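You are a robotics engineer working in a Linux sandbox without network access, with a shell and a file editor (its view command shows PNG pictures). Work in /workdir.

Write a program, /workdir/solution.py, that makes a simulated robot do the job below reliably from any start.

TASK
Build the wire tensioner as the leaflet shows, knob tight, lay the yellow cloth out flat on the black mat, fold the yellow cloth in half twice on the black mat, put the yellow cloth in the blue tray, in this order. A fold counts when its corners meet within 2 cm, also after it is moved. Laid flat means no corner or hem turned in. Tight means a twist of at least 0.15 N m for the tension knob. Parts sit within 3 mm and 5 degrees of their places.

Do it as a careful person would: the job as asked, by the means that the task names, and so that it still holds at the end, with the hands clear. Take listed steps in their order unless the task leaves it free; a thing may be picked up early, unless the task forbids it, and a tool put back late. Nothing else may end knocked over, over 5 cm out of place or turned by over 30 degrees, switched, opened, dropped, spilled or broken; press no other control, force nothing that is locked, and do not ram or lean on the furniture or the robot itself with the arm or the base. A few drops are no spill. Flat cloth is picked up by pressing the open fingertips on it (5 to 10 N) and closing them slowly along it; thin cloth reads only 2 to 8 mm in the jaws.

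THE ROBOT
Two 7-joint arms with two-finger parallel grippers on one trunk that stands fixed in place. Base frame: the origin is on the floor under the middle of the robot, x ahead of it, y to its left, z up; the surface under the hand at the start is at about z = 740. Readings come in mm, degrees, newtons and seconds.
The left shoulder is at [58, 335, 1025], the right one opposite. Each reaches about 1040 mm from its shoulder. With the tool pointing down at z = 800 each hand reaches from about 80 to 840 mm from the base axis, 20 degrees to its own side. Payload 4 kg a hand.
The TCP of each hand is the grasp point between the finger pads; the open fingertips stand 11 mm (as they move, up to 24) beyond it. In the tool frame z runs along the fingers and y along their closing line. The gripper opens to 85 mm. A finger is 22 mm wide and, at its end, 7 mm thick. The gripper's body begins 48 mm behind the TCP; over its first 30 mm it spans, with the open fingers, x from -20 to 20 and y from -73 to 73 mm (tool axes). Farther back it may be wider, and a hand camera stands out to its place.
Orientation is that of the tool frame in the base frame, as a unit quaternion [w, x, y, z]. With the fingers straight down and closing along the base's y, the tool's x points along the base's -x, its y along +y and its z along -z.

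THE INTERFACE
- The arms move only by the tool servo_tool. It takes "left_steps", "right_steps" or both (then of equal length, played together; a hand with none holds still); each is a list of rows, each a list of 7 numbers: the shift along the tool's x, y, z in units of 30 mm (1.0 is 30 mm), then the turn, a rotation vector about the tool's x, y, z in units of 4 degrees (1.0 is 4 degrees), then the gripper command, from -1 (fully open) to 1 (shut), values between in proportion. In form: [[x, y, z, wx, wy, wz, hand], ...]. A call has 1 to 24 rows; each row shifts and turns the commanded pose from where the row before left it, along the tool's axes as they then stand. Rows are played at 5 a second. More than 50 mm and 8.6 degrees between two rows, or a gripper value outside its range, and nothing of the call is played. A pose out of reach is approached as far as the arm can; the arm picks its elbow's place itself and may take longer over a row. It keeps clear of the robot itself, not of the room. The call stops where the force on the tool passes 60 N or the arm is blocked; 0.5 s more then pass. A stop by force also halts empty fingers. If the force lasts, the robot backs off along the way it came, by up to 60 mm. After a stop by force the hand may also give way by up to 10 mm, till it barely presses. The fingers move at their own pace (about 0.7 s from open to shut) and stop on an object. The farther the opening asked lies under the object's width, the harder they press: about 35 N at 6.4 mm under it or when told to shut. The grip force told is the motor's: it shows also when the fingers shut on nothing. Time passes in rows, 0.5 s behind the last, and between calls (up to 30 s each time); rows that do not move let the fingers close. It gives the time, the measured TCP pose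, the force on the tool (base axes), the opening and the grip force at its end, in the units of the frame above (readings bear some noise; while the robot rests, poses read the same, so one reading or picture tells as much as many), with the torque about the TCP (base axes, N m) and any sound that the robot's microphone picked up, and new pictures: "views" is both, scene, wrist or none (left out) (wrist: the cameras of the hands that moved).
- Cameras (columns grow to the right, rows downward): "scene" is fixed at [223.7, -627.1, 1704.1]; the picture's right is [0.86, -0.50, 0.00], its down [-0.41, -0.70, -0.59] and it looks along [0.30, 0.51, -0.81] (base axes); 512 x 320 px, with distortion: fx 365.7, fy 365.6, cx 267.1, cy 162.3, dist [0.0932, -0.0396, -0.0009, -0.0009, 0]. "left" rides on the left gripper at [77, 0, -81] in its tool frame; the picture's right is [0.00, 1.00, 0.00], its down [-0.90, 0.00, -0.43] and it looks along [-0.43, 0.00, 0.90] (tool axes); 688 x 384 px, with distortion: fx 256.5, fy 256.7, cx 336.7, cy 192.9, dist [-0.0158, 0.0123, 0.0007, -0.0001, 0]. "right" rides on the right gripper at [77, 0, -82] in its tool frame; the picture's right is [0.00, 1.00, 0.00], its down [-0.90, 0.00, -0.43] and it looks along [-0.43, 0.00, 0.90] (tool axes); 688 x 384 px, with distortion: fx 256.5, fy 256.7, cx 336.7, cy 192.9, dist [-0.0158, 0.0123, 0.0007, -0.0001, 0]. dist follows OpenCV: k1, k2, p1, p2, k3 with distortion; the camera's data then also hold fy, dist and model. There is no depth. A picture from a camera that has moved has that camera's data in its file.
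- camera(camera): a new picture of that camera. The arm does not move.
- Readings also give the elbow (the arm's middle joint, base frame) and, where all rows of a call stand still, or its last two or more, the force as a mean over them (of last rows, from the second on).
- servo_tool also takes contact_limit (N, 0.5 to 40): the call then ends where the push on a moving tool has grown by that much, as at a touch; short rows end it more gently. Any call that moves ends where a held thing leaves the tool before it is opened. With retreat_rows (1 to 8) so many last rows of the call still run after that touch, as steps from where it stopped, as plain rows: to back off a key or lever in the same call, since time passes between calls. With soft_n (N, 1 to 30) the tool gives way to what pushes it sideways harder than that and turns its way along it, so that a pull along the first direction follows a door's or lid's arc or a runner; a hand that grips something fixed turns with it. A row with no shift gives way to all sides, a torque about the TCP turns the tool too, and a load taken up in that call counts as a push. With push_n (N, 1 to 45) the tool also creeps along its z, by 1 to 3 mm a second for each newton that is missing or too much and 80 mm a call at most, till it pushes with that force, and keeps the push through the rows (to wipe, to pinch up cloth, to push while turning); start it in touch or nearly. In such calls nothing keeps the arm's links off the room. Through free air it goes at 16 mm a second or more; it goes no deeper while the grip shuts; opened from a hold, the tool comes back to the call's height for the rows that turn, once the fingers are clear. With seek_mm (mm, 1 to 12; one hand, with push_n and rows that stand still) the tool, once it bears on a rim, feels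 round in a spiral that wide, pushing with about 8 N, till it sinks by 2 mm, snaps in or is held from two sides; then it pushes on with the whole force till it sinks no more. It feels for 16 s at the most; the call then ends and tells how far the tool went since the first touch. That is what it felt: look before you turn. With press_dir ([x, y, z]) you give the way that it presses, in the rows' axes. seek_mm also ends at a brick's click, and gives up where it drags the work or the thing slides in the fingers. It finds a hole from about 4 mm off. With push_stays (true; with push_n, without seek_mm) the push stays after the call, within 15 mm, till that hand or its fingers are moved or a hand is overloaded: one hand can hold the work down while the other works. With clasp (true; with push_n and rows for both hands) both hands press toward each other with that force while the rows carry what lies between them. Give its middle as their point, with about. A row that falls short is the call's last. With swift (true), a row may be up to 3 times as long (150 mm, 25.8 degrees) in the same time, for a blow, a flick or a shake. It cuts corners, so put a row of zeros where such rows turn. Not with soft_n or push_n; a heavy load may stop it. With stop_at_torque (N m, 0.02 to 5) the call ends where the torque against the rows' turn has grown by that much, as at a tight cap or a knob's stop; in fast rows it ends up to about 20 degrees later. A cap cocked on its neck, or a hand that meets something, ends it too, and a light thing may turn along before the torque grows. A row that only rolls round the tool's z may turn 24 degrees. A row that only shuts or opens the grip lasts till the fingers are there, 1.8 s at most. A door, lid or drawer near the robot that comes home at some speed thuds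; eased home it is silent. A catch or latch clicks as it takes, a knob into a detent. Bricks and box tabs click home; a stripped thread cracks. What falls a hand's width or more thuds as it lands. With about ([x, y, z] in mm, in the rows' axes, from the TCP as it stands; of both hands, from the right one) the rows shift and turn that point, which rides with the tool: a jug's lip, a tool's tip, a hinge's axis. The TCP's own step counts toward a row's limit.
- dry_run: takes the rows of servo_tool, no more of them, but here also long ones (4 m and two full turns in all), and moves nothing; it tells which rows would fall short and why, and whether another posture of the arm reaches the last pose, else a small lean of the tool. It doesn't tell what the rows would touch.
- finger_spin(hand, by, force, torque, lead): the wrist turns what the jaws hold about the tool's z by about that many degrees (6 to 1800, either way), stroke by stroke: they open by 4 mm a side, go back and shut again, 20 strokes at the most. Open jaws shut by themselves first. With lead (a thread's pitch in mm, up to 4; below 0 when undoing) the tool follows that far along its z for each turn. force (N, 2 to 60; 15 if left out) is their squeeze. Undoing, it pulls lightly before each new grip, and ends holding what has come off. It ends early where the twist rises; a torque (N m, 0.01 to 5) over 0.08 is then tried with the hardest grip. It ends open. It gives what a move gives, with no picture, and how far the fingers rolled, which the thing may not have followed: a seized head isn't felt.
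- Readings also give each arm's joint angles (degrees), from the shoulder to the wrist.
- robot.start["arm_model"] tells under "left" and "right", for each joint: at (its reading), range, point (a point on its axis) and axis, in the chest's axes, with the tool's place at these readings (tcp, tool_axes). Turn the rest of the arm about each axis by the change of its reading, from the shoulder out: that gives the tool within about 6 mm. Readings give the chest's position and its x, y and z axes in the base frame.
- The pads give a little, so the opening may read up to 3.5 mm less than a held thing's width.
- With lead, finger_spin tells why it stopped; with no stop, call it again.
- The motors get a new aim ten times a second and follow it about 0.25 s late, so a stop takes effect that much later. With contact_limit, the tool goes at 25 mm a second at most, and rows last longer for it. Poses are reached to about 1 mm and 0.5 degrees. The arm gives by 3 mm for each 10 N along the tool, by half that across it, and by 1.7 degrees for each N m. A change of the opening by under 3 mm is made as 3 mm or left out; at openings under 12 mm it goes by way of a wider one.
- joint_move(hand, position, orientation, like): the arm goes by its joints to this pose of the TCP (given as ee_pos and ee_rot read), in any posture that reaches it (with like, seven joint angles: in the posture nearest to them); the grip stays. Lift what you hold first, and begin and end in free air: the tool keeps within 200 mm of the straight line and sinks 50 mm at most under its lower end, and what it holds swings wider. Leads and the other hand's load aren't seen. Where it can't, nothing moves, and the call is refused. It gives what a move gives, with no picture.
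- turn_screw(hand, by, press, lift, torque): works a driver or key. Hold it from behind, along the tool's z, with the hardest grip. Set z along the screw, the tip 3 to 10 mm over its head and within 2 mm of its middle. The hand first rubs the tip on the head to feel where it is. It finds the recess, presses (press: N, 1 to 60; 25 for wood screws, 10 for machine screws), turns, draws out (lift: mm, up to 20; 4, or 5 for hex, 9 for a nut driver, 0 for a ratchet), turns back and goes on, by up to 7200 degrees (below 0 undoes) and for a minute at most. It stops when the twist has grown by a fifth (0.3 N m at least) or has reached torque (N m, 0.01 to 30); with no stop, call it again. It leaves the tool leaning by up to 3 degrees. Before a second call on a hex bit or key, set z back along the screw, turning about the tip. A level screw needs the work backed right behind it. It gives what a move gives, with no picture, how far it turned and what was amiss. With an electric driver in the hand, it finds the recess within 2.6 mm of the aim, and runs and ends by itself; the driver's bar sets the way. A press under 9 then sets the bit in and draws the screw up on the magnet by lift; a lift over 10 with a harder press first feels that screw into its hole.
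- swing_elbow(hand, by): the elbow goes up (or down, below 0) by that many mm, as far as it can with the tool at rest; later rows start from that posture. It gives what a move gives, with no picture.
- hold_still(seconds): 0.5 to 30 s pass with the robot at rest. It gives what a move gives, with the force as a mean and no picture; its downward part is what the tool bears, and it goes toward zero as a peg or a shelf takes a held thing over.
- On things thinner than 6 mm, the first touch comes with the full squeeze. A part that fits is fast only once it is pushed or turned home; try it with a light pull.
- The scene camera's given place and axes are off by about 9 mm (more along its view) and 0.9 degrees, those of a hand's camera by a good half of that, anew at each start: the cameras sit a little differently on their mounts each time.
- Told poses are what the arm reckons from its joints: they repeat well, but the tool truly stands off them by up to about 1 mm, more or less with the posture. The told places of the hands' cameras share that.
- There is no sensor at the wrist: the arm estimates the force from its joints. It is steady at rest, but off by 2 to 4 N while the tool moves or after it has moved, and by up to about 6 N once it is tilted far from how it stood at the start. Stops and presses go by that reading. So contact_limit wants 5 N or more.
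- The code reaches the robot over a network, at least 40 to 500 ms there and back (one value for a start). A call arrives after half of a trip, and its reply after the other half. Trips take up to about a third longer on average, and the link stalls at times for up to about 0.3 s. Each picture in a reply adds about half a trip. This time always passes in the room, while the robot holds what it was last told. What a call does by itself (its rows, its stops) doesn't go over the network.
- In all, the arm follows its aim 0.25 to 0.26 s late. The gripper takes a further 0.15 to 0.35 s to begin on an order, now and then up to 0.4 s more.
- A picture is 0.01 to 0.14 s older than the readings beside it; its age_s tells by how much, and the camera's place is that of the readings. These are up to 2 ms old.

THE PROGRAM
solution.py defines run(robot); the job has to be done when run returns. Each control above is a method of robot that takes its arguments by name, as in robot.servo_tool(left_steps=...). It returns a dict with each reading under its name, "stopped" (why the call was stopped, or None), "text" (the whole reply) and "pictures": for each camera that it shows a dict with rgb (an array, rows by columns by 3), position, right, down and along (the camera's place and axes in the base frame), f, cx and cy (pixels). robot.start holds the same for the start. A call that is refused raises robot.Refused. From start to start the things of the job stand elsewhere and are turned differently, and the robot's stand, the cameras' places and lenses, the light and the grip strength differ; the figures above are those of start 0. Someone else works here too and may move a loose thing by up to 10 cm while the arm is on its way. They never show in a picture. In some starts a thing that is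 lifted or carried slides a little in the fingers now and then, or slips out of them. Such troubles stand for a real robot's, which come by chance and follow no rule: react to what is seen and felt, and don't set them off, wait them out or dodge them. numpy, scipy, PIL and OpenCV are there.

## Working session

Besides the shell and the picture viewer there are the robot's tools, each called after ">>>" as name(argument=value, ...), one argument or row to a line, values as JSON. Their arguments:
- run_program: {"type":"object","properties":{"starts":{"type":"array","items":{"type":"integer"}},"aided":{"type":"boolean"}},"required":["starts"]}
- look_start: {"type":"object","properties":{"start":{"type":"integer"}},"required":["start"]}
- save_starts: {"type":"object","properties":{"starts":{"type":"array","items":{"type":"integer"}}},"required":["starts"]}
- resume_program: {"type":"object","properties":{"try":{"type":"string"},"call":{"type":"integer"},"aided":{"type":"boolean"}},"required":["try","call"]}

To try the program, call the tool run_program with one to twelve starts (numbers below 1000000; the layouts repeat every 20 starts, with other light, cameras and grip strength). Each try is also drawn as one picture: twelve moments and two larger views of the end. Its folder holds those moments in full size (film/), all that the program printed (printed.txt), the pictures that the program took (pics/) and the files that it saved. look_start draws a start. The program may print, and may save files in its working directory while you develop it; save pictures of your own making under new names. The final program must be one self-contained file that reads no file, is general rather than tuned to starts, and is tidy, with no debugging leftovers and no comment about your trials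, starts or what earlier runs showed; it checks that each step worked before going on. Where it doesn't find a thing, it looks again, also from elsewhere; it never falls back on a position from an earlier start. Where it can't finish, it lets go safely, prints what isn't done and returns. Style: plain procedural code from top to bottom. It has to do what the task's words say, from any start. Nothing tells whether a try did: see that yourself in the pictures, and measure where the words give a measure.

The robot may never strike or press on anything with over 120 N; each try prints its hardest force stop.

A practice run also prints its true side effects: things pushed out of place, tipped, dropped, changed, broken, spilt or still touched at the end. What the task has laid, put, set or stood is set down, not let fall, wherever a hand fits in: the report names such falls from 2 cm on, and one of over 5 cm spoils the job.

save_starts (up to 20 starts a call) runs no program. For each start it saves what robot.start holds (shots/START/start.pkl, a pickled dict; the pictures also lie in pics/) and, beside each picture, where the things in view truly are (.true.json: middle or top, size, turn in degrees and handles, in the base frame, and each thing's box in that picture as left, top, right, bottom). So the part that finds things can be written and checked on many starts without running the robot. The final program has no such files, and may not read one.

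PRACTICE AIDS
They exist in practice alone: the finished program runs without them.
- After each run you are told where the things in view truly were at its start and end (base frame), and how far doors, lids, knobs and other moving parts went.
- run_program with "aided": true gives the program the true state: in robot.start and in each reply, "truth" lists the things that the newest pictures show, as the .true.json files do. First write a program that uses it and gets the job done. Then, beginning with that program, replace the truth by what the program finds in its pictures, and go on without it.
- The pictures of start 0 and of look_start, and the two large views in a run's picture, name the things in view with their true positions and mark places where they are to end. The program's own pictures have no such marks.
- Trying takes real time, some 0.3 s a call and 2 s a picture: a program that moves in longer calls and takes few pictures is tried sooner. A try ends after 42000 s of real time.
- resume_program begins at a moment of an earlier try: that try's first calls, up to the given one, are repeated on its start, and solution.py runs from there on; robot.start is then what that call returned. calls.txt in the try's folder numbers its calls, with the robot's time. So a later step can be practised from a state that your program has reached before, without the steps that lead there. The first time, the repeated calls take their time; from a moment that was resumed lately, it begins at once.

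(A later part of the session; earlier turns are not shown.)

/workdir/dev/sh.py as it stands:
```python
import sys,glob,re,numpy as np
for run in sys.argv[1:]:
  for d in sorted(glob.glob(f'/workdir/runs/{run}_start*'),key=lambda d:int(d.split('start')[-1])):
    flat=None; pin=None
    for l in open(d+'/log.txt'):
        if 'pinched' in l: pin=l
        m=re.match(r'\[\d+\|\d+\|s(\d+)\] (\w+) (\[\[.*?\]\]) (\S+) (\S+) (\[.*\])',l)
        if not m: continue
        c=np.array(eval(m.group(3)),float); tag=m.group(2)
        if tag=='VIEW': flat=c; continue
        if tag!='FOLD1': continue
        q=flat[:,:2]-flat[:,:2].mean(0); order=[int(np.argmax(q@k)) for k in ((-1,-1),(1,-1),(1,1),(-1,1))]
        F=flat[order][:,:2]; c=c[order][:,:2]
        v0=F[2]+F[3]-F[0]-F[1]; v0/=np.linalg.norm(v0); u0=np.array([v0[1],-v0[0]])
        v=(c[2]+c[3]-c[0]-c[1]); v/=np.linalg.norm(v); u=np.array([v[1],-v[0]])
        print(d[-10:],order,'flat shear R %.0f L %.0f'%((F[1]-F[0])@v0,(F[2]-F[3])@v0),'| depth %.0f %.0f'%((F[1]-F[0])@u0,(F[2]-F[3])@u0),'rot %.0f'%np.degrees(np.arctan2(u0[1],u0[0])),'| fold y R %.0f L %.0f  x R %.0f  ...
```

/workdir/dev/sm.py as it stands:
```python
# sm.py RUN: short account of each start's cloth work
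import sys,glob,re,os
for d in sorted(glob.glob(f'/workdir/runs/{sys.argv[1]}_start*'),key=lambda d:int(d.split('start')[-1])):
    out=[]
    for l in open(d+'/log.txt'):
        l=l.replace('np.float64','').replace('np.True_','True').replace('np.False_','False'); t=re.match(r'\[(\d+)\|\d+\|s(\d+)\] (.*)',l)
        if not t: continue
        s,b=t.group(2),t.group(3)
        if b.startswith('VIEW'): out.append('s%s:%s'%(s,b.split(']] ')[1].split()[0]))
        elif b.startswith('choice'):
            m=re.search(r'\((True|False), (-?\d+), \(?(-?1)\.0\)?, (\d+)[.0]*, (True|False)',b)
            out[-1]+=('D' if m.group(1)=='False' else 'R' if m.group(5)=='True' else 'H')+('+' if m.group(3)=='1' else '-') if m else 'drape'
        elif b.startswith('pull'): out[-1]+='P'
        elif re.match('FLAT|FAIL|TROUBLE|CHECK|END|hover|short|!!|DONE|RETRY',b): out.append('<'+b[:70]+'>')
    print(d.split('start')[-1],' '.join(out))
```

>>> run_program(
  starts=[52,53,54,55,56,57,58,59,60,61,62,63],
  aided=true,
)

```text
start 52: the program ran to its end; ended at 619 s after 260 calls; force stops 0; side effects: none; picture: runs/048_start52/film.png
truly, at the start (base frame, mm): tensioner foot middle [411.0, -223.0, 791.0], turned -16.0 degrees; pressure disc middle [368.0, -351.0, 744.0], turned -94.0 degrees; felt pad middle [426.0, -445.0, 745.0], turned -41.0 degrees; felt pad middle [451.0, -339.0, 745.0], turned -40.0 degrees; pressure disc middle [633.0, -401.0, 744.0], turned -124.0 degrees; buffer sleeve middle [563.0, -366.0, 751.0], turned 67.0 degrees; thrust collar middle [556.0, -221.0, 744.0], turned -55.0 degrees; tension knob middle [513.0, -309.0, 748.0], turned 173.0 degrees; yellow cloth middle [759.0, 366.0, 760.0], its own corners [[760.0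, 447.0, 781.0], [656.0, 399.0, 745.0], [736.0, 269.0, 776.0], [841.0, 322.0, 745.0]], 25% lying open; black mat top [495.0, 50.0, 742.0], turned -90.0 degrees; tray top [417.0, 417.0, 744.0], turned -96.0 degrees; blue tray middle [417.0, 417.0, 752.0], turned -96.0 degrees; white tub middle [757.0, 366.0, 760.0], turned -59.0 degrees
truly, at the end (base frame, mm): tensioner foot middle [411.0, -223.0, 791.0], turned -16.0 degrees; pressure disc middle [368.0, -351.0, 744.0], turned -94.0 degrees; felt pad middle [426.0, -445.0, 745.0], turned -41.0 degrees; felt pad middle [451.0, -339.0, 745.0], turned -40.0 degrees; pressure disc middle [633.0, -401.0, 744.0], turned -124.0 degrees; buffer sleeve middle [563.0, -366.0, 751.0], turned 67.0 degrees; thrust collar middle [556.0, -221.0, 744.0], turned -55.0 degrees; tension knob middle [513.0, -309.0, 748.0], turned 173.0 degrees; yellow cloth middle [419.0, 408.0, 748.0], its own corners [[487.0, 303.0, 754.0], [481.0, 311.0, 745.0], [485.0, 343.0, 750.0], [480.0, 339.0, 749.0]], 28% lying open; tray top [417.0, 417.0, 744.0], turned -96.0 degrees; blue tray middle [417.0, 417.0, 752.0], turned -96.0 degrees

start 53: the program ran to its end; ended at 618 s after 224 calls; force stops 0; side effects: none; picture: runs/048_start53/film.png
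truly, at the start (base frame, mm): tensioner foot middle [551.0, -277.0, 791.0], turned 122.0 degrees; pressure disc middle [424.0, -169.0, 744.0], turned 81.0 degrees; felt pad middle [355.0, -140.0, 745.0], turned -130.0 degrees; felt pad middle [510.0, -389.0, 745.0], turned 39.0 degrees; pressure disc middle [271.0, -157.0, 744.0], turned 4.0 degrees; buffer sleeve middle [372.0, -198.0, 751.0], turned 7.0 degrees; thrust collar middle [437.0, -300.0, 744.0], turned -31.0 degrees; tension knob middle [420.0, -361.0, 748.0], turned -113.0 degrees; yellow cloth middle [720.0, 406.0, 760.0], its own corners [[746.0, 483.0, 781.0], [632.0, 470.0, 745.0], [669.0, 321.0, 776.0], [785.0, 338.0, 745.0]], 24% lying open; black mat top [445.0, 100.0, 742.0], turned -90.0 degrees; tray top [371.0, 449.0, 744.0], turned -98.0 degrees; blue tray middle [371.0, 449.0, 752.0], turned -98.0 degrees; white tub middle [719.0, 406.0, 760.0], turned -77.0 degrees; tensioner leaflet middle [780.0, -209.0, 873.0], turned -99.0 degrees
truly, at the end (base frame, mm): tensioner foot middle [551.0, -277.0, 791.0], turned 122.0 degrees; pressure disc middle [424.0, -169.0, 744.0], turned 81.0 degrees; felt pad middle [355.0, -140.0, 745.0], turned -130.0 degrees; felt pad middle [510.0, -389.0, 745.0], turned 39.0 degrees; pressure disc middle [271.0, -157.0, 744.0], turned 4.0 degrees; buffer sleeve middle [372.0, -198.0, 751.0], turned 7.0 degrees; thrust collar middle [437.0, -300.0, 744.0], turned -31.0 degrees; tension knob middle [420.0, -361.0, 748.0], turned -113.0 degrees; yellow cloth middle [366.0, 449.0, 750.0], its own corners [[418.0, 343.0, 748.0], [393.0, 381.0, 757.0], [422.0, 354.0, 745.0], [427.0, 357.0, 746.0]], 28% lying open; black mat top [445.0, 100.0, 742.0], turned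 -90.0 degrees; tray top [371.0, 449.0, 744.0], turned -98.0 degrees; blue tray middle [371.0, 449.0, 752.0], turned -98.0 degrees

start 54: the program ran to its end; ended at 486 s after 203 calls; force stops 0; side effects: none; picture: runs/048_start54/film.png
truly, at the start (base frame, mm): tensioner foot middle [469.0, -342.0, 791.0], turned -137.0 degrees; pressure disc middle [577.0, -414.0, 744.0], turned 88.0 degrees; felt pad middle [513.0, -531.0, 745.0], turned 113.0 degrees; felt pad middle [735.0, -361.0, 745.0], turned 47.0 degrees; pressure disc middle [594.0, -339.0, 744.0], turned -137.0 degrees; buffer sleeve middle [679.0, -408.0, 751.0], turned -51.0 degrees; thrust collar middle [675.0, -245.0, 744.0], turned 8.0 degrees; tension knob middle [735.0, -263.0, 748.0], turned -120.0 degrees; yellow cloth middle [756.0, 369.0, 760.0], its own corners [[794.0, 441.0, 781.0], [679.0, 446.0, 745.0], [692.0, 293.0, 776.0], [810.0, 292.0, 745.0]], 25% lying open; black mat top [595.0, 0.0, 742.0], turned -90.0 degrees; tray top [526.0, 374.0, 744.0], turned -86.0 degrees; blue tray middle [526.0, 374.0, 752.0], turned -86.0 degrees
truly, at the end (base frame, mm): tensioner foot middle [469.0, -342.0, 791.0], turned -137.0 degrees; pressure disc middle [577.0, -414.0, 744.0], turned 88.0 degrees; felt pad middle [513.0, -531.0, 745.0], turned 113.0 degrees; felt pad middle [735.0, -361.0, 745.0], turned 47.0 degrees; pressure disc middle [594.0, -339.0, 744.0], turned -137.0 degrees; buffer sleeve middle [679.0, -408.0, 751.0], turned -51.0 degrees; thrust collar middle [675.0, -245.0, 744.0], turned 8.0 degrees; tension knob middle [735.0, -263.0, 748.0], turned -120.0 degrees; yellow cloth middle [532.0, 370.0, 749.0], its own corners [[604.0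, 279.0, 745.0], [607.0, 306.0, 749.0], [620.0, 309.0, 745.0], [618.0, 303.0, 745.0]], 28% lying open; black mat top [595.0, 0.0, 742.0], turned -90.0 degrees; tray top [526.0, 374.0, 744.0], turned -86.0 degrees; blue tray middle [526.0, 374.0, 752.0], turned -86.0 degrees

start 55: the program ran to its end; ended at 409 s after 174 calls; force stops 0; side effects: none; picture: runs/048_start55/film.png
truly, at the start (base frame, mm): tensioner foot middle [311.0, -273.0, 793.0], turned -67.0 degrees; pressure disc middle [297.0, -438.0, 744.0], turned 42.0 degrees; felt pad middle [401.0, -449.0, 745.0], turned 71.0 degrees; felt pad middle [575.0, -293.0, 745.0], turned -100.0 degrees; pressure disc middle [495.0, -333.0, 744.0], turned -114.0 degrees; buffer sleeve middle [505.0, -233.0, 751.0], turned -129.0 degrees; thrust collar middle [410.0, -293.0, 744.0], turned -27.0 degrees; tension knob middle [604.0, -419.0, 748.0], turned 144.0 degrees; yellow cloth middle [691.0, 329.0, 760.0], its own corners [[744.0, 391.0, 781.0], [634.0, 421.0, 745.0], [612.0, 269.0, 776.0], [727.0, 243.0, 745.0]], 24% lying open; black mat top [445.0, 0.0, 742.0], turned -90.0 degrees; tray top [378.0, 378.0, 744.0], turned -87.0 degrees; tensioner leaflet middle [777.0, -443.0, 873.0], turned -97.0 degrees; blue tray middle [378.0, 378.0, 752.0], turned -87.0 degrees
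truly, at the end (base frame, mm): tensioner foot middle [311.0, -273.0, 793.0], turned -67.0 degrees; pressure disc middle [297.0, -438.0, 744.0], turned 42.0 degrees; felt pad middle [401.0, -449.0, 745.0], turned 71.0 degrees; felt pad middle [575.0, -293.0, 745.0], turned -100.0 degrees; pressure disc middle [495.0, -333.0, 744.0], turned -114.0 degrees; buffer sleeve middle [505.0, -233.0, 751.0], turned -129.0 degrees; thrust collar middle [410.0, -293.0, 744.0], turned -27.0 degrees; tension knob middle [604.0, -419.0, 748.0], turned 144.0 degrees; yellow cloth middle [396.0, 348.0, 754.0], its own corners [[465.0, 249.0, 752.0], [485.0, 298.0, 745.0], [486.0, 343.0, 750.0], [448.0, 247.0, 767.0]], 30% lying open; black mat top [445.0, 0.0, 742.0], turned -90.0 degrees; tray top [378.0, 378.0, 744.0], turned -87.0 degrees; blue tray middle [378.0, 378.0, 752.0], turned -87.0 degrees; white tub middle [689.0, 329.0, 760.0], turned -99.0 degrees

start 56: the program ran to its end; ended at 442 s after 173 calls; force stops 0; side effects: none; picture: runs/048_start56/film.png
truly, at the start (base frame, mm): tensioner foot middle [290.0, -242.0, 793.0], turned -170.0 degrees; pressure disc middle [613.0, -270.0, 744.0], turned 158.0 degrees; felt pad middle [445.0, -384.0, 745.0], turned -32.0 degrees; felt pad middle [276.0, -416.0, 745.0], turned 69.0 degrees; pressure disc middle [490.0, -249.0, 744.0], turned 120.0 degrees; buffer sleeve middle [577.0, -331.0, 751.0], turned 101.0 degrees; thrust collar middle [549.0, -277.0, 744.0], turned -5.0 degrees; tension knob middle [386.0, -297.0, 748.0], turned 92.0 degrees; yellow cloth middle [632.0, 363.0, 760.0], its own corners [[704.0, 399.0, 781.0], [615.0, 470.0, 745.0], [536.0, 339.0, 776.0], [630.0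, 269.0, 745.0]], 25% lying open; black mat top [445.0, 0.0, 742.0], turned -90.0 degrees; tray top [358.0, 389.0, 744.0], turned -95.0 degrees; tensioner leaflet middle [788.0, -414.0, 873.0], turned -83.0 degrees; blue tray middle [358.0, 389.0, 752.0], turned -95.0 degrees; white tub middle [631.0, 364.0, 760.0], turned -122.0 degrees
truly, at the end (base frame, mm): tensioner foot middle [290.0, -242.0, 793.0], turned -170.0 degrees; pressure disc middle [613.0, -270.0, 744.0], turned 158.0 degrees; felt pad middle [445.0, -384.0, 745.0], turned -32.0 degrees; felt pad middle [276.0, -416.0, 745.0], turned 69.0 degrees; buffer sleeve middle [577.0, -331.0, 751.0], turned 101.0 degrees; thrust collar middle [549.0, -277.0, 744.0], turned -5.0 degrees; tension knob middle [386.0, -297.0, 748.0], turned 92.0 degrees; yellow cloth middle [343.0, 393.0, 750.0], its own corners [[386.0, 289.0, 747.0], [391.0, 309.0, 750.0], [405.0, 301.0, 745.0], [401.0, 301.0, 746.0]], 28% lying open; black mat top [445.0, 0.0, 742.0], turned -90.0 degrees; tray top [358.0, 389.0, 744.0], turned -95.0 degrees; blue tray middle [358.0, 389.0, 752.0], turned -95.0 degrees; white tub middle [631.0, 365.0, 760.0], turned -122.0 degrees

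start 57: the program ran to its end; ended at 435 s after 196 calls; force stops 0; side effects: none; picture: runs/048_start57/film.png
truly, at the start (base frame, mm): tensioner foot middle [304.0, -254.0, 793.0], turned -117.0 degrees; pressure disc middle [509.0, -240.0, 744.0], turned 166.0 degrees; felt pad middle [461.0, -403.0, 745.0], turned 151.0 degrees; felt pad middle [374.0, -502.0, 745.0], turned 114.0 degrees; pressure disc middle [359.0, -368.0, 744.0], turned 151.0 degrees; buffer sleeve middle [528.0, -341.0, 751.0], turned -96.0 degrees; thrust collar middle [570.0, -413.0, 744.0], turned -173.0 degrees; tension knob middle [478.0, -315.0, 748.0], turned -139.0 degrees; yellow cloth middle [632.0, 329.0, 760.0], its own corners [[674.0, 398.0, 781.0], [561.0, 411.0, 745.0], [564.0, 257.0, 776.0], [681.0, 249.0, 745.0]], 24% lying open; black mat top [445.0, 0.0, 742.0], turned -90.0 degrees; tray top [356.0, 356.0, 744.0], turned -87.0 degrees; blue tray middle [356.0, 356.0, 752.0], turned -87.0 degrees; white tub middle [631.0, 330.0, 760.0], turned -90.0 degrees
truly, at the end (base frame, mm): tensioner foot middle [304.0, -254.0, 793.0], turned -117.0 degrees; pressure disc middle [509.0, -240.0, 744.0], turned 166.0 degrees; felt pad middle [461.0, -403.0, 745.0], turned 151.0 degrees; felt pad middle [374.0, -502.0, 745.0], turned 114.0 degrees; pressure disc middle [359.0, -368.0, 744.0], turned 151.0 degrees; buffer sleeve middle [528.0, -341.0, 751.0], turned -96.0 degrees; thrust collar middle [570.0, -413.0, 744.0], turned -173.0 degrees; tension knob middle [478.0, -315.0, 748.0], turned -139.0 degrees; yellow cloth middle [334.0, 334.0, 755.0], its own corners [[343.0, 203.0, 760.0], [370.0, 253.0, 745.0], [418.0, 300.0, 745.0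], [338.0, 218.0, 772.0]], 30% lying open; black mat top [445.0, 0.0, 742.0], turned -90.0 degrees; tray top [356.0, 356.0, 744.0], turned -87.0 degrees; blue tray middle [356.0, 356.0, 752.0], turned -87.0 degrees; white tub middle [631.0, 330.0, 760.0], turned -90.0 degrees

start 58: the program ran to its end; ended at 569 s after 222 calls; force stops 0; side effects: none; picture: runs/048_start58/film.png
truly, at the start (base frame, mm): tensioner foot middle [370.0, -182.0, 791.0], turned 68.0 degrees; pressure disc middle [404.0, -379.0, 744.0], turned 67.0 degrees; felt pad middle [647.0, -147.0, 745.0], turned -157.0 degrees; felt pad middle [656.0, -221.0, 745.0], turned 103.0 degrees; pressure disc middle [505.0, -141.0, 744.0], turned -20.0 degrees; buffer sleeve middle [511.0, -238.0, 751.0], turned -123.0 degrees; thrust collar middle [559.0, -203.0, 744.0], turned 25.0 degrees; tension knob middle [510.0, -309.0, 748.0], turned -134.0 degrees; yellow cloth middle [691.0, 431.0, 760.0], its own corners [[734.0, 499.0, 781.0], [621.0, 514.0, 745.0], [621.0, 360.0, 776.0], [739.0, 350.0, 745.0]], 25% lying open; black mat top [495.0, 100.0, 742.0], turned -90.0 degrees; tray top [417.0, 484.0, 744.0], turned -91.0 degrees; blue tray middle [417.0, 484.0, 752.0], turned -91.0 degrees; white tub middle [690.0, 432.0, 760.0], turned -91.0 degrees
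truly, at the end (base frame, mm): tensioner foot middle [370.0, -182.0, 791.0], turned 68.0 degrees; pressure disc middle [404.0, -379.0, 744.0], turned 67.0 degrees; felt pad middle [647.0, -147.0, 745.0], turned -157.0 degrees; felt pad middle [656.0, -221.0, 745.0], turned 103.0 degrees; pressure disc middle [505.0, -141.0, 744.0], turned -20.0 degrees; buffer sleeve middle [511.0, -238.0, 751.0], turned -123.0 degrees; thrust collar middle [559.0, -203.0, 744.0], turned 25.0 degrees; tension knob middle [510.0, -309.0, 748.0], turned -134.0 degrees; yellow cloth middle [415.0, 473.0, 748.0], its own corners [[484.0, 377.0, 748.0], [483.0, 383.0, 745.0], [488.0, 429.0, 752.0], [468.0, 384.0, 749.0]], 27% lying open; black mat top [495.0, 100.0, 742.0], turned -90.0 degrees; tray top [417.0, 484.0, 744.0], turned -91.0 degrees; blue tray middle [417.0, 484.0, 752.0], turned -91.0 degrees; white tub middle [690.0, 432.0, 760.0], turned -91.0 degrees

start 59: the program ran to its end; ended at 431 s after 175 calls; force stops 0; side effects: none; picture: runs/048_start59/film.png
truly, at the start (base frame, mm): tensioner foot middle [384.0, -288.0, 791.0], turned -42.0 degrees; pressure disc middle [331.0, -391.0, 744.0], turned 88.0 degrees; felt pad middle [546.0, -353.0, 745.0], turned -71.0 degrees; felt pad middle [337.0, -467.0, 745.0], turned -81.0 degrees; pressure disc middle [633.0, -472.0, 744.0], turned 1.0 degrees; buffer sleeve middle [452.0, -411.0, 751.0], turned -80.0 degrees; thrust collar middle [487.0, -337.0, 744.0], turned -123.0 degrees; tension knob middle [501.0, -258.0, 748.0], turned 170.0 degrees; yellow cloth middle [621.0, 359.0, 760.0], its own corners [[642.0, 438.0, 781.0], [530.0, 418.0, 745.0], [576.0, 271.0, 776.0], [690.0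, 296.0, 745.0]], 24% lying open; black mat top [445.0, 0.0, 742.0], turned -90.0 degrees; tray top [368.0, 369.0, 744.0], turned -86.0 degrees; blue tray middle [368.0, 369.0, 752.0], turned -86.0 degrees; tensioner leaflet middle [799.0, -282.0, 873.0], turned -83.0 degrees; white tub middle [620.0, 360.0, 760.0], turned -73.0 degrees
truly, at the end (base frame, mm): tensioner foot middle [384.0, -288.0, 791.0], turned -42.0 degrees; pressure disc middle [331.0, -391.0, 744.0], turned 88.0 degrees; felt pad middle [546.0, -353.0, 745.0], turned -71.0 degrees; felt pad middle [337.0, -467.0, 745.0], turned -81.0 degrees; pressure disc middle [633.0, -472.0, 744.0], turned 1.0 degrees; buffer sleeve middle [452.0, -411.0, 751.0], turned -80.0 degrees; thrust collar middle [487.0, -337.0, 744.0], turned -123.0 degrees; tension knob middle [501.0, -258.0, 748.0], turned 170.0 degrees; yellow cloth middle [364.0, 347.0, 751.0], its own corners [[441.0, 267.0, 762.0], [440.0, 267.0, 745.0], [441.0, 305.0, 755.0], [404.0, 260.0, 772.0]], 28% lying open; tray top [368.0, 369.0, 744.0], turned -86.0 degrees; blue tray middle [368.0, 369.0, 752.0], turned -86.0 degrees; white tub middle [619.0, 360.0, 760.0], turned -74.0 degrees

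start 60: the program ran to its end; ended at 523 s after 221 calls; force stops 0; side effects: none; picture: runs/048_start60/film.png
truly, at the start (base frame, mm): tensioner foot middle [398.0, -181.0, 791.0], turned -71.0 degrees; pressure disc middle [688.0, -153.0, 744.0], turned 79.0 degrees; felt pad middle [470.0, -303.0, 745.0], turned 131.0 degrees; felt pad middle [611.0, -285.0, 745.0], turned 156.0 degrees; pressure disc middle [634.0, -407.0, 744.0], turned 159.0 degrees; buffer sleeve middle [743.0, -267.0, 751.0], turned 164.0 degrees; thrust collar middle [453.0, -411.0, 744.0], turned 44.0 degrees; tension knob middle [607.0, -191.0, 748.0], turned -126.0 degrees; yellow cloth middle [811.0, 379.0, 760.0], its own corners [[813.0, 460.0, 781.0], [708.0, 413.0, 745.0], [788.0, 282.0, 776.0], [894.0, 334.0, 745.0]], 25% lying open; black mat top [545.0, 100.0, 742.0], turned -90.0 degrees; tray top [470.0, 471.0, 744.0], turned -89.0 degrees; blue tray middle [470.0, 471.0, 752.0], turned -89.0 degrees
truly, at the end (base frame, mm): tensioner foot middle [398.0, -181.0, 791.0], turned -71.0 degrees; pressure disc middle [688.0, -153.0, 744.0], turned 79.0 degrees; felt pad middle [470.0, -303.0, 745.0], turned 131.0 degrees; felt pad middle [611.0, -285.0, 745.0], turned 156.0 degrees; pressure disc middle [634.0, -407.0, 744.0], turned 159.0 degrees; buffer sleeve middle [743.0, -267.0, 751.0], turned 164.0 degrees; thrust collar middle [453.0, -411.0, 744.0], turned 44.0 degrees; tension knob middle [607.0, -191.0, 748.0], turned -126.0 degrees; yellow cloth middle [466.0, 451.0, 750.0], its own corners [[542.0, 367.0, 763.0], [534.0, 361.0, 770.0], [509.0, 359.0, 773.0], [537.0, 404.0, 748.0]], 28% lying open; tray top [470.0, 471.0, 744.0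], turned -89.0 degrees; blue tray middle [470.0, 471.0, 752.0], turned -89.0 degrees

start 61: the program ran to its end; ended at 455 s after 207 calls; force stops 0; side effects: none; picture: runs/048_start61/film.png
truly, at the start (base frame, mm): tensioner foot middle [402.0, -233.0, 791.0], turned -157.0 degrees; pressure disc middle [393.0, -350.0, 744.0], turned 137.0 degrees; felt pad middle [288.0, -354.0, 745.0], turned 46.0 degrees; felt pad middle [550.0, -394.0, 745.0], turned 79.0 degrees; pressure disc middle [550.0, -464.0, 744.0], turned 156.0 degrees; buffer sleeve middle [527.0, -237.0, 751.0], turned 157.0 degrees; thrust collar middle [288.0, -413.0, 744.0], turned -134.0 degrees; tension knob middle [431.0, -470.0, 748.0], turned 67.0 degrees; yellow cloth middle [593.0, 425.0, 760.0], its own corners [[636.0, 494.0, 781.0], [523.0, 507.0, 745.0], [524.0, 354.0, 776.0], [641.0, 344.0, 745.0]], 24% lying open; black mat top [445.0, 50.0, 742.0], turned -90.0 degrees; tray top [377.0, 417.0, 744.0], turned -89.0 degrees; tensioner leaflet middle [781.0, -292.0, 873.0], turned -92.0 degrees
truly, at the end (base frame, mm): tensioner foot middle [402.0, -233.0, 791.0], turned -157.0 degrees; pressure disc middle [393.0, -350.0, 744.0], turned 137.0 degrees; felt pad middle [288.0, -354.0, 745.0], turned 46.0 degrees; felt pad middle [550.0, -394.0, 745.0], turned 79.0 degrees; pressure disc middle [550.0, -464.0, 744.0], turned 156.0 degrees; thrust collar middle [288.0, -413.0, 744.0], turned -134.0 degrees; tension knob middle [431.0, -470.0, 748.0], turned 67.0 degrees; yellow cloth middle [379.0, 396.0, 750.0], its own corners [[452.0, 311.0, 762.0], [443.0, 305.0, 769.0], [421.0, 304.0, 774.0], [448.0, 348.0, 749.0]], 28% lying open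; tray top [377.0, 417.0, 744.0], turned -89.0 degrees; blue tray middle [377.0, 417.0, 752.0], turned -89.0 degrees; white tub middle [590.0, 424.0, 760.0], turned -91.0 degrees

start 62: the program ran to its end; ended at 369 s after 169 calls; force stops 0; side effects: none; picture: runs/048_start62/film.png
truly, at the start (base frame, mm): tensioner foot middle [730.0, -352.0, 791.0], turned -84.0 degrees; pressure disc middle [565.0, -306.0, 744.0], turned -170.0 degrees; felt pad middle [549.0, -450.0, 745.0], turned -151.0 degrees; felt pad middle [720.0, -216.0, 745.0], turned -149.0 degrees; pressure disc middle [447.0, -293.0, 744.0], turned -89.0 degrees; buffer sleeve middle [615.0, -361.0, 751.0], turned -172.0 degrees; thrust collar middle [632.0, -200.0, 744.0], turned -26.0 degrees; tension knob middle [371.0, -294.0, 748.0], turned -21.0 degrees; yellow cloth middle [722.0, 377.0, 760.0], its own corners [[750.0, 453.0, 781.0], [636.0, 443.0, 745.0], [669.0, 293.0, 776.0], [785.0, 308.0, 745.0]], 25% lying open; black mat top [545.0, 50.0, 742.0], turned -90.0 degrees; tray top [473.0, 447.0, 744.0], turned -84.0 degrees; blue tray middle [473.0, 447.0, 752.0], turned -84.0 degrees
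truly, at the end (base frame, mm): tensioner foot middle [730.0, -352.0, 791.0], turned -84.0 degrees; pressure disc middle [565.0, -306.0, 744.0], turned -170.0 degrees; felt pad middle [549.0, -450.0, 745.0], turned -151.0 degrees; felt pad middle [720.0, -216.0, 745.0], turned -149.0 degrees; pressure disc middle [447.0, -293.0, 744.0], turned -89.0 degrees; buffer sleeve middle [615.0, -361.0, 751.0], turned -172.0 degrees; thrust collar middle [632.0, -200.0, 744.0], turned -26.0 degrees; tension knob middle [371.0, -294.0, 748.0], turned -21.0 degrees; yellow cloth middle [470.0, 414.0, 755.0], its own corners [[495.0, 289.0, 741.0], [535.0, 351.0, 745.0], [571.0, 404.0, 749.0], [481.0, 294.0, 768.0]], 33% lying open; black mat top [545.0, 50.0, 742.0], turned -90.0 degrees; tray top [473.0, 447.0, 744.0], turned -84.0 degrees; blue tray middle [473.0, 447.0, 752.0], turned -84.0 degrees

start 63: the program ran to its end; ended at 509 s after 211 calls; force stops 0; side effects: none; picture: runs/048_start63/film.png
truly, at the start (base frame, mm): tensioner foot middle [490.0, -413.0, 791.0], turned -176.0 degrees; pressure disc middle [415.0, -210.0, 744.0], turned -37.0 degrees; felt pad middle [583.0, -259.0, 745.0], turned -68.0 degrees; felt pad middle [514.0, -241.0, 745.0], turned 12.0 degrees; pressure disc middle [647.0, -254.0, 744.0], turned 130.0 degrees; buffer sleeve middle [655.0, -356.0, 751.0], turned -46.0 degrees; thrust collar middle [652.0, -477.0, 744.0], turned 154.0 degrees; tension knob middle [749.0, -205.0, 748.0], turned -91.0 degrees; yellow cloth middle [859.0, 369.0, 760.0], its own corners [[889.0, 444.0, 781.0], [775.0, 437.0, 745.0], [804.0, 286.0, 776.0], [921.0, 298.0, 745.0]], 24% lying open; black mat top [595.0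, 50.0, 742.0], turned -90.0 degrees; tray top [522.0, 398.0, 744.0], turned -91.0 degrees
truly, at the end (base frame, mm): tensioner foot middle [490.0, -413.0, 791.0], turned -176.0 degrees; pressure disc middle [415.0, -210.0, 744.0], turned -37.0 degrees; felt pad middle [583.0, -259.0, 745.0], turned -68.0 degrees; felt pad middle [514.0, -241.0, 745.0], turned 12.0 degrees; pressure disc middle [647.0, -254.0, 744.0], turned 130.0 degrees; buffer sleeve middle [655.0, -356.0, 751.0], turned -46.0 degrees; thrust collar middle [652.0, -477.0, 744.0], turned 154.0 degrees; tension knob middle [749.0, -205.0, 748.0], turned -91.0 degrees; yellow cloth middle [518.0, 394.0, 749.0], its own corners [[604.0, 309.0, 745.0], [599.0, 308.0, 746.0], [568.0, 303.0, 748.0], [543.0, 316.0, 752.0]], 28% lying open; black mat top [595.0, 50.0, 742.0], turned -90.0 degrees; tray top [522.0, 398.0, 744.0], turned -91.0 degrees; blue tray middle [522.0, 398.0, 752.0], turned -91.0 degrees
```

```bash
cd /workdir/dev; python3 sm.py 048; python3 er.py 048; python3 sh.py 048; python3 pk.py 048
```

```text
52 <DONE variant 28 -12 30> s22:0.63H- s24:0.62D+ s26:0.48H- s28:0.92R+ s30:0.92H- s32:0.99R- s34:0.98R- s36:0.98H+ s38:1.0R- s40:0.99R+ s42:0.99P s44:1.0 <FLAT> <FLAT True> <CHECK1 True> <CHECK2 False 30> <CHECK3 False 45> <TROUBLE the blue tray was not found>
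53 <DONE variant 22 -30 30> s24:0.56H- s26:0.88R- s28:0.96P s30:0.99 <FLAT> s32:0.99 s34:0.99 s36:1.0 s38:1.0 s40:1.0 <FLAT True> <CHECK1 True> <CHECK2 True 55> <CHECK3 False 36> <END 46>
54 <DONE variant 22 -30 22> s22:0.59H- s24:0.95R+ s26:0.99R+ s28:0.95R- s30:0.99R- s32:1.0 <FLAT> s34:1.0 s36:1.0 <FLAT True> <CHECK1 True> <CHECK2 True 22> <CHECK3 False 36> <END 34>
55 <DONE variant 28 -12 22> s22:0.53D+ s24:0.54H- s26:0.85R+ s28:0.92P s30:1.0 <FLAT> <FLAT True> <CHECK1 True> <CHECK2 True 21> <CHECK3 False 50> <END 105>
56 <DONE variant 28 -12 30> s22:0.61H- s24:0.98R- s26:0.96P s28:1.0P s30:1.0 <FLAT> s32:1.0 <FLAT True> <CHECK1 True> <CHECK2 True 46> <CHECK3 False 23> <END 23>
57 <DONE variant 22 -30 22> s22:0.5H+ s24:0.53drape s26:0.48D+ <!! stopped in row 5 (left hand): the held thing left the tool; the com> s28:0.51H- s30:0.67H+ s32:1.0P s34:1.0 <FLAT> <FLAT True> <CHECK1 True> <CHECK2 True 23> <CHECK3 False 99> <END 124>
58 <DONE variant 22 -30 30> s24:0.61D+ s26:0.47H- s28:0.49D+ s30:0.53H- s32:0.49D+ s34:0.52H- s36:0.82R+ s38:0.99 <FLAT> <FLAT True> <CHECK1 True> <CHECK2 True 18> <CHECK3 False 37> <END 52>
59 <DONE variant 22 -30 22> s22:0.58D+ s24:0.52H- s26:0.78R+ s28:0.98P s30:1.0 <FLAT> <FLAT True> <CHECK1 True> <CHECK2 False 25> <CHECK3 False 57> <END 61>
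60 <DONE variant 28 -12 30> s25:0.4drape s27:0.36D+ s29:0.62H- s31:0.86R+ s33:0.93P s35:0.98P s37:1.0 <FLAT> s39:1.0 s41:0.99 <FLAT True> <CHECK1 True> <CHECK2 False 13> <CHECK3 False 28> <END 59>
61 <DONE variant 19 -12 22> s22:0.64H- s24:0.84R- s26:0.82P s28:0.85P s30:0.99R+ s32:0.98R+ s34:0.98P s36:1.0 <FLAT> s38:1.0 s40:1.0 <FLAT True> <CHECK1 False> <CHECK2 True 18> <CHECK3 False 41> <END 57>
62 <DONE variant 19 -12 22> s22:0.53D+ s24:0.48H- s26:0.79R+ s28:1.0 <FLAT> <FLAT True> <CHECK1 True> <CHECK2 True 18> <CHECK3 False 39> <END 143>
63 <DONE variant 22 -30 22> s22:0.58H- s24:0.91P s26:0.93P s28:0.93R+ s30:0.94P s32:0.91P s34:0.96R- s36:1.0 <FLAT> s38:1.0 s40:1.0 <FLAT True> <CHECK1 True> <CHECK2 True 14> <CHECK3 False 37> <END 62>
52 
  W20 | hang R(171,287,2) L(164,271,-3) | FOLD1 R(195,273) L(195,269) | raised R(154,298) L(157,294,-7) | over R(33,54) L(42,45,83) | 
   end (8,25)(21,23)(0,7) [3.2, 85.2] | FOLD2 (11,21)(21,21)(-1,7)  | hung (21,14)(25,13)(4,14)  | laid (30,19)(35,18)(12,42)  | RELAID (30,18)(34,17)(12,42)  | hung (19,22)(25,21)(13,36)  | laid (20,31)(27,30)(1,10) 
53 
  W330 | hang R(3,8,0) L(17,18,-1) | FOLD1 R(4,4) L(2,17) | raised R(4,5) L(20,18,15) | over R(4,6) L(-1,-14,19) | 
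   end (4,6)(-50,-18)(-15,10) [2.7, 85.0] | FOLD2 (5,6)(-40,-23)(-14,8)  | hung (4,0)(-11,-54)(-9,-34)  | laid (-3,-6)(-19,-18)(-9,15)  | RELAID (-3,-6)(-18,-18)(-8,15)  | hung (6,2)(-5,-33)(-37,-40)  | laid (6,3)(-6,-9)(-23,33)  | TRAY (5,3)(-4,-11)(-29,27) 
54 
  W340 | hang R(4,7,-1) L(1,4,0) | FOLD1 R(2,3) L(1,1) | raised R(2,3) L(7,3,6) | over R(4,3) L(-1,-3,7) | 
   end (3,4)(-17,-6)(-10,5) [3.2, 85.3] | FOLD2 (4,3)(-6,-13)(-5,-4)  | hung (0,-3)(-4,-70)(0,-59)  | laid (-3,-4)(-28,-22)(-23,-1)  | RELAID (-2,-3)(-28,-22)(-23,-2)  | hung (-5,-5)(-32,-55)(-21,-43)  | laid (-3,-5)(-21,-27)(-13,-1)  | TRAY (-2,-6)(-16,-30)(-13,-3) 
55 
  W10 | hang R(217,255,-1) L(206,249,-1) | FOLD1 R(290,169) L(283,170) | raised R(266,204) L(266,204,11) | over R(35,38) L(47,28,100) | 
   end (1,19)(6,19)(2,5) [2.6, 85.1] | FOLD2 (0,9)(12,8)(2,5)  | hung (-4,8)(26,-7)(6,14)  | laid (0,13)(48,-4)(10,7)  | RELAID (0,12)(48,-4)(10,7)  | hung (-4,11)(34,5)(23,9)  | laid (-9,16)(95,15)(53,0)  | TRAY (-17,-2)(21,94)(20,49) 
56 
  W340 | hang R(1,6,1) L(8,4,0) | FOLD1 R(1,2) L(2,2) | raised R(2,1) L(31,9,22) | over R(1,1) L(-4,-12,5) | 
   end (1,2)(-38,-8)(-15,8) [2.9, 85.2] | FOLD2 (2,2)(-38,-19)(-15,-6)  | hung (2,-4)(-6,-54)(-7,-42)  | laid (-3,-3)(-18,-12)(-14,8)  | RELAID (-3,-2)(-19,-13)(-14,7)  | hung (-11,-1)(-34,-39)(-27,-33)  | laid (-4,1)(-21,-7)(-12,11)  | TRAY (-4,0)(-19,-12)(-14,8) 
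57 
  W330 | hang R(23,-9,-8) L(10,-2,-1) | FOLD1 R(12,-5) L(5,-1) | raised R(11,-4) L(3,-2,4) | over R(12,-3) L(-7,-4,0) | 
   end (11,-4)(-3,9)(8,17) [2.8, 85.2] | FOLD2 (11,-4)(3,6)(9,16)  | hung (17,-11)(13,-6)(29,-15)  | laid (3,-28)(-2,-24)(75,38)  | RELAID (3,-28)(-1,-25)(75,37)  | hung (-13,-41)(-18,-39)(67,34)  | laid (-35,-45)(-36,-29)(54,39)  | TRAY (-27,-50)(-32,-35)(48,47) 
58 
  W330 | hang R(18,-8,-15) L(11,-1,-5) | FOLD1 R(2,-6) L(4,-2) | raised R(2,-7) L(10,-4,6) | over R(1,-7) L(-8,-7,-1) | 
   end (2,-6)(-21,-6)(-16,1) [2.9, 85.3] | FOLD2 (2,-7)(-14,-8)(-10,3)  | hung (24,-46)(9,-48)(19,-40)  | laid (14,-35)(5,-26)(21,-2)  | RELAID (13,-35)(4,-26)(21,-2)  | hung (14,-38)(1,-33)(17,-9)  | laid (0,-5)(-15,4)(12,44)  | TRAY (1,-6)(-15,1)(5,46) 
59 
  W10 | hang R(281,184,0) L(269,189,3) | FOLD1 R(258,217) L(256,217) | raised R(229,247) L(232,249,11) | over R(31,50) L(38,42,87) | 
   end (10,20)(16,16)(1,5) [2.8, 85.2] | FOLD2 (11,17)(18,15)(1,5)  | hung (7,14)(-6,4)(6,8)  | laid (9,23)(54,23)(5,5)  | RELAID (9,23)(53,21)(5,5)  | hung (11,23)(7,3)(9,7)  | laid (-25,28)(33,20)(-1,1)  | TRAY (-37,-7)(0,38)(-1,0) 
60 
  W340 | hang R(4,2,2) L(9,3,1) | FOLD1 R(-1,1) L(0,2) | raised R(-1,1) L(12,4,13) | over R(-1,2) L(-13,-12,5) | 
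   end (-1,1)(-11,11)(-6,19) [2.5, 85.1] | FOLD2 (-1,1)(-11,0)(-5,11)  | hung (1,-1)(-12,-1)(-10,-22)  | laid (-5,-2)(-12,13)(-8,27)  | RELAID (-5,-2)(-13,13)(-9,26)  | hung (-7,-5)(-26,0)(-6,18)  | laid (-9,-5)(-34,-2)(2,38)  | TRAY (-8,-6)(-33,-8)(-5,37) 
61 
  W10 | hang R(101,-325,-1) L(102,-325,1) | FOLD1 R(60,-336) L(60,-336) | raised R(86,-330) L(88,-329,8) | over R(22,-44) L(17,-64,87) | 
   end (15,6)(9,-8)(-1,7) [2.9, 84.7] | FOLD2 (12,9)(6,-8)(1,7)  | hung (15,10)(-5,-13)(1,2)  | laid (15,17)(-12,-15)(-3,-7)  | RELAID (14,16)(-12,-15)(-3,-8)  | hung (15,12)(-6,-23)(-7,-16)  | laid (22,2)(-5,-43)(-9,-6)  | TRAY (-22,-1)(5,43)(9,6) 
62 
  W330 | hang R(3,-9,0) L(11,0,-3) | FOLD1 R(3,-11) L(7,-4) | raised R(2,-10) L(3,-5,3) | over R(3,-10) L(-5,-4,-2) | 
   end (2,-10)(-2,6)(2,10) [2.9, 85.2] | FOLD2 (3,-9)(2,3)(4,7)  | hung (7,-38)(-1,-34)(24,-29)  | laid (4,-14)(-6,-5)(23,21)  | RELAID (4,-14)(-6,-5)(23,20)  | hung (13,-47)(3,-43)(39,-22)  | laid (-52,-55)(-64,-47)(44,47)  | TRAY (-40,-62)(-54,-57)(36,53) 
63 
  W10 | hang R(102,-314,2) L(107,-314,0) | FOLD1 R(28,-333) L(27,-338) | raised R(68,-325) L(68,-332,6) | over R(13,-43) L(5,-62,93) | 
   end (9,-5)(2,-11)(-1,7) [2.8, 85.2] | FOLD2 (8,4)(-1,-7)(0,7)  | hung (22,3)(36,-1)(1,-3)  | laid (22,1)(32,-4)(-5,-1)  | RELAID (21,0)(31,-5)(-5,-2)  | hung (31,0)(58,0)(-5,-1)  | laid (31,2)(55,-14)(-5,-2)  | TRAY (-31,-5)(-56,8)(5,1) 
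48_start52 [0, 3, 2, 1] flat shear R 7 L 6 | depth 340 337 rot 2 | fold y R 273 L 269  x R 195 L 195 ['2.8', '2.4']
48_start53 [2, 3, 0, 1] flat shear R 5 L 14 | depth 301 293 rot 1 | fold y R 4 L 17  x R 4 L 2 ['2.3', '2.7']
48_start54 [2, 3, 0, 1] flat shear R -4 L -6 | depth 300 295 rot -0 | fold y R 3 L 1  x R 2 L 1 ['3.2', '3.2']
48_start55 [0, 3, 2, 1] flat shear R 3 L 11 | depth 336 336 rot 2 | fold y R 169 L 170  x R 290 L 283 ['2.3', '2.3']
48_start56 [2, 3, 0, 1] flat shear R -4 L -2 | depth 302 292 rot -1 | fold y R 2 L 2  x R 1 L 2 ['2.3', '2.9']
48_start57 [1, 0, 3, 2] flat shear R -12 L -5 | depth 294 297 rot -1 | fold y R -5 L -1  x R 12 L 5 ['2.8', '3.2']
48_start58 [1, 0, 3, 2] flat shear R -8 L -10 | depth 280 290 rot 1 | fold y R -6 L -2  x R 2 L 4 ['2.3', '2.9']
48_start59 [0, 3, 2, 1] flat shear R 4 L 6 | depth 337 340 rot 1 | fold y R 217 L 217  x R 258 L 256 ['2.8', '2.8']
48_start60 [0, 1, 2, 3] flat shear R -7 L -4 | depth 298 298 rot 2 | fold y R 1 L 2  x R -1 L 0 ['2.5', '2.5']
48_start61 [1, 2, 3, 0] flat shear R 2 L 11 | depth 337 337 rot -1 | fold y R -336 L -336  x R 60 L 60 ['5.5', '5.5']
48_start62 [1, 0, 3, 2] flat shear R -5 L 1 | depth 293 286 rot -0 | fold y R -11 L -4  x R 3 L 7 ['4.1', '3.6']
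48_start63 [1, 2, 3, 0] flat shear R 7 L 6 | depth 329 336 rot -1 | fold y R -333 L -338  x R 28 L 27 ['2.8', '2.8']
```

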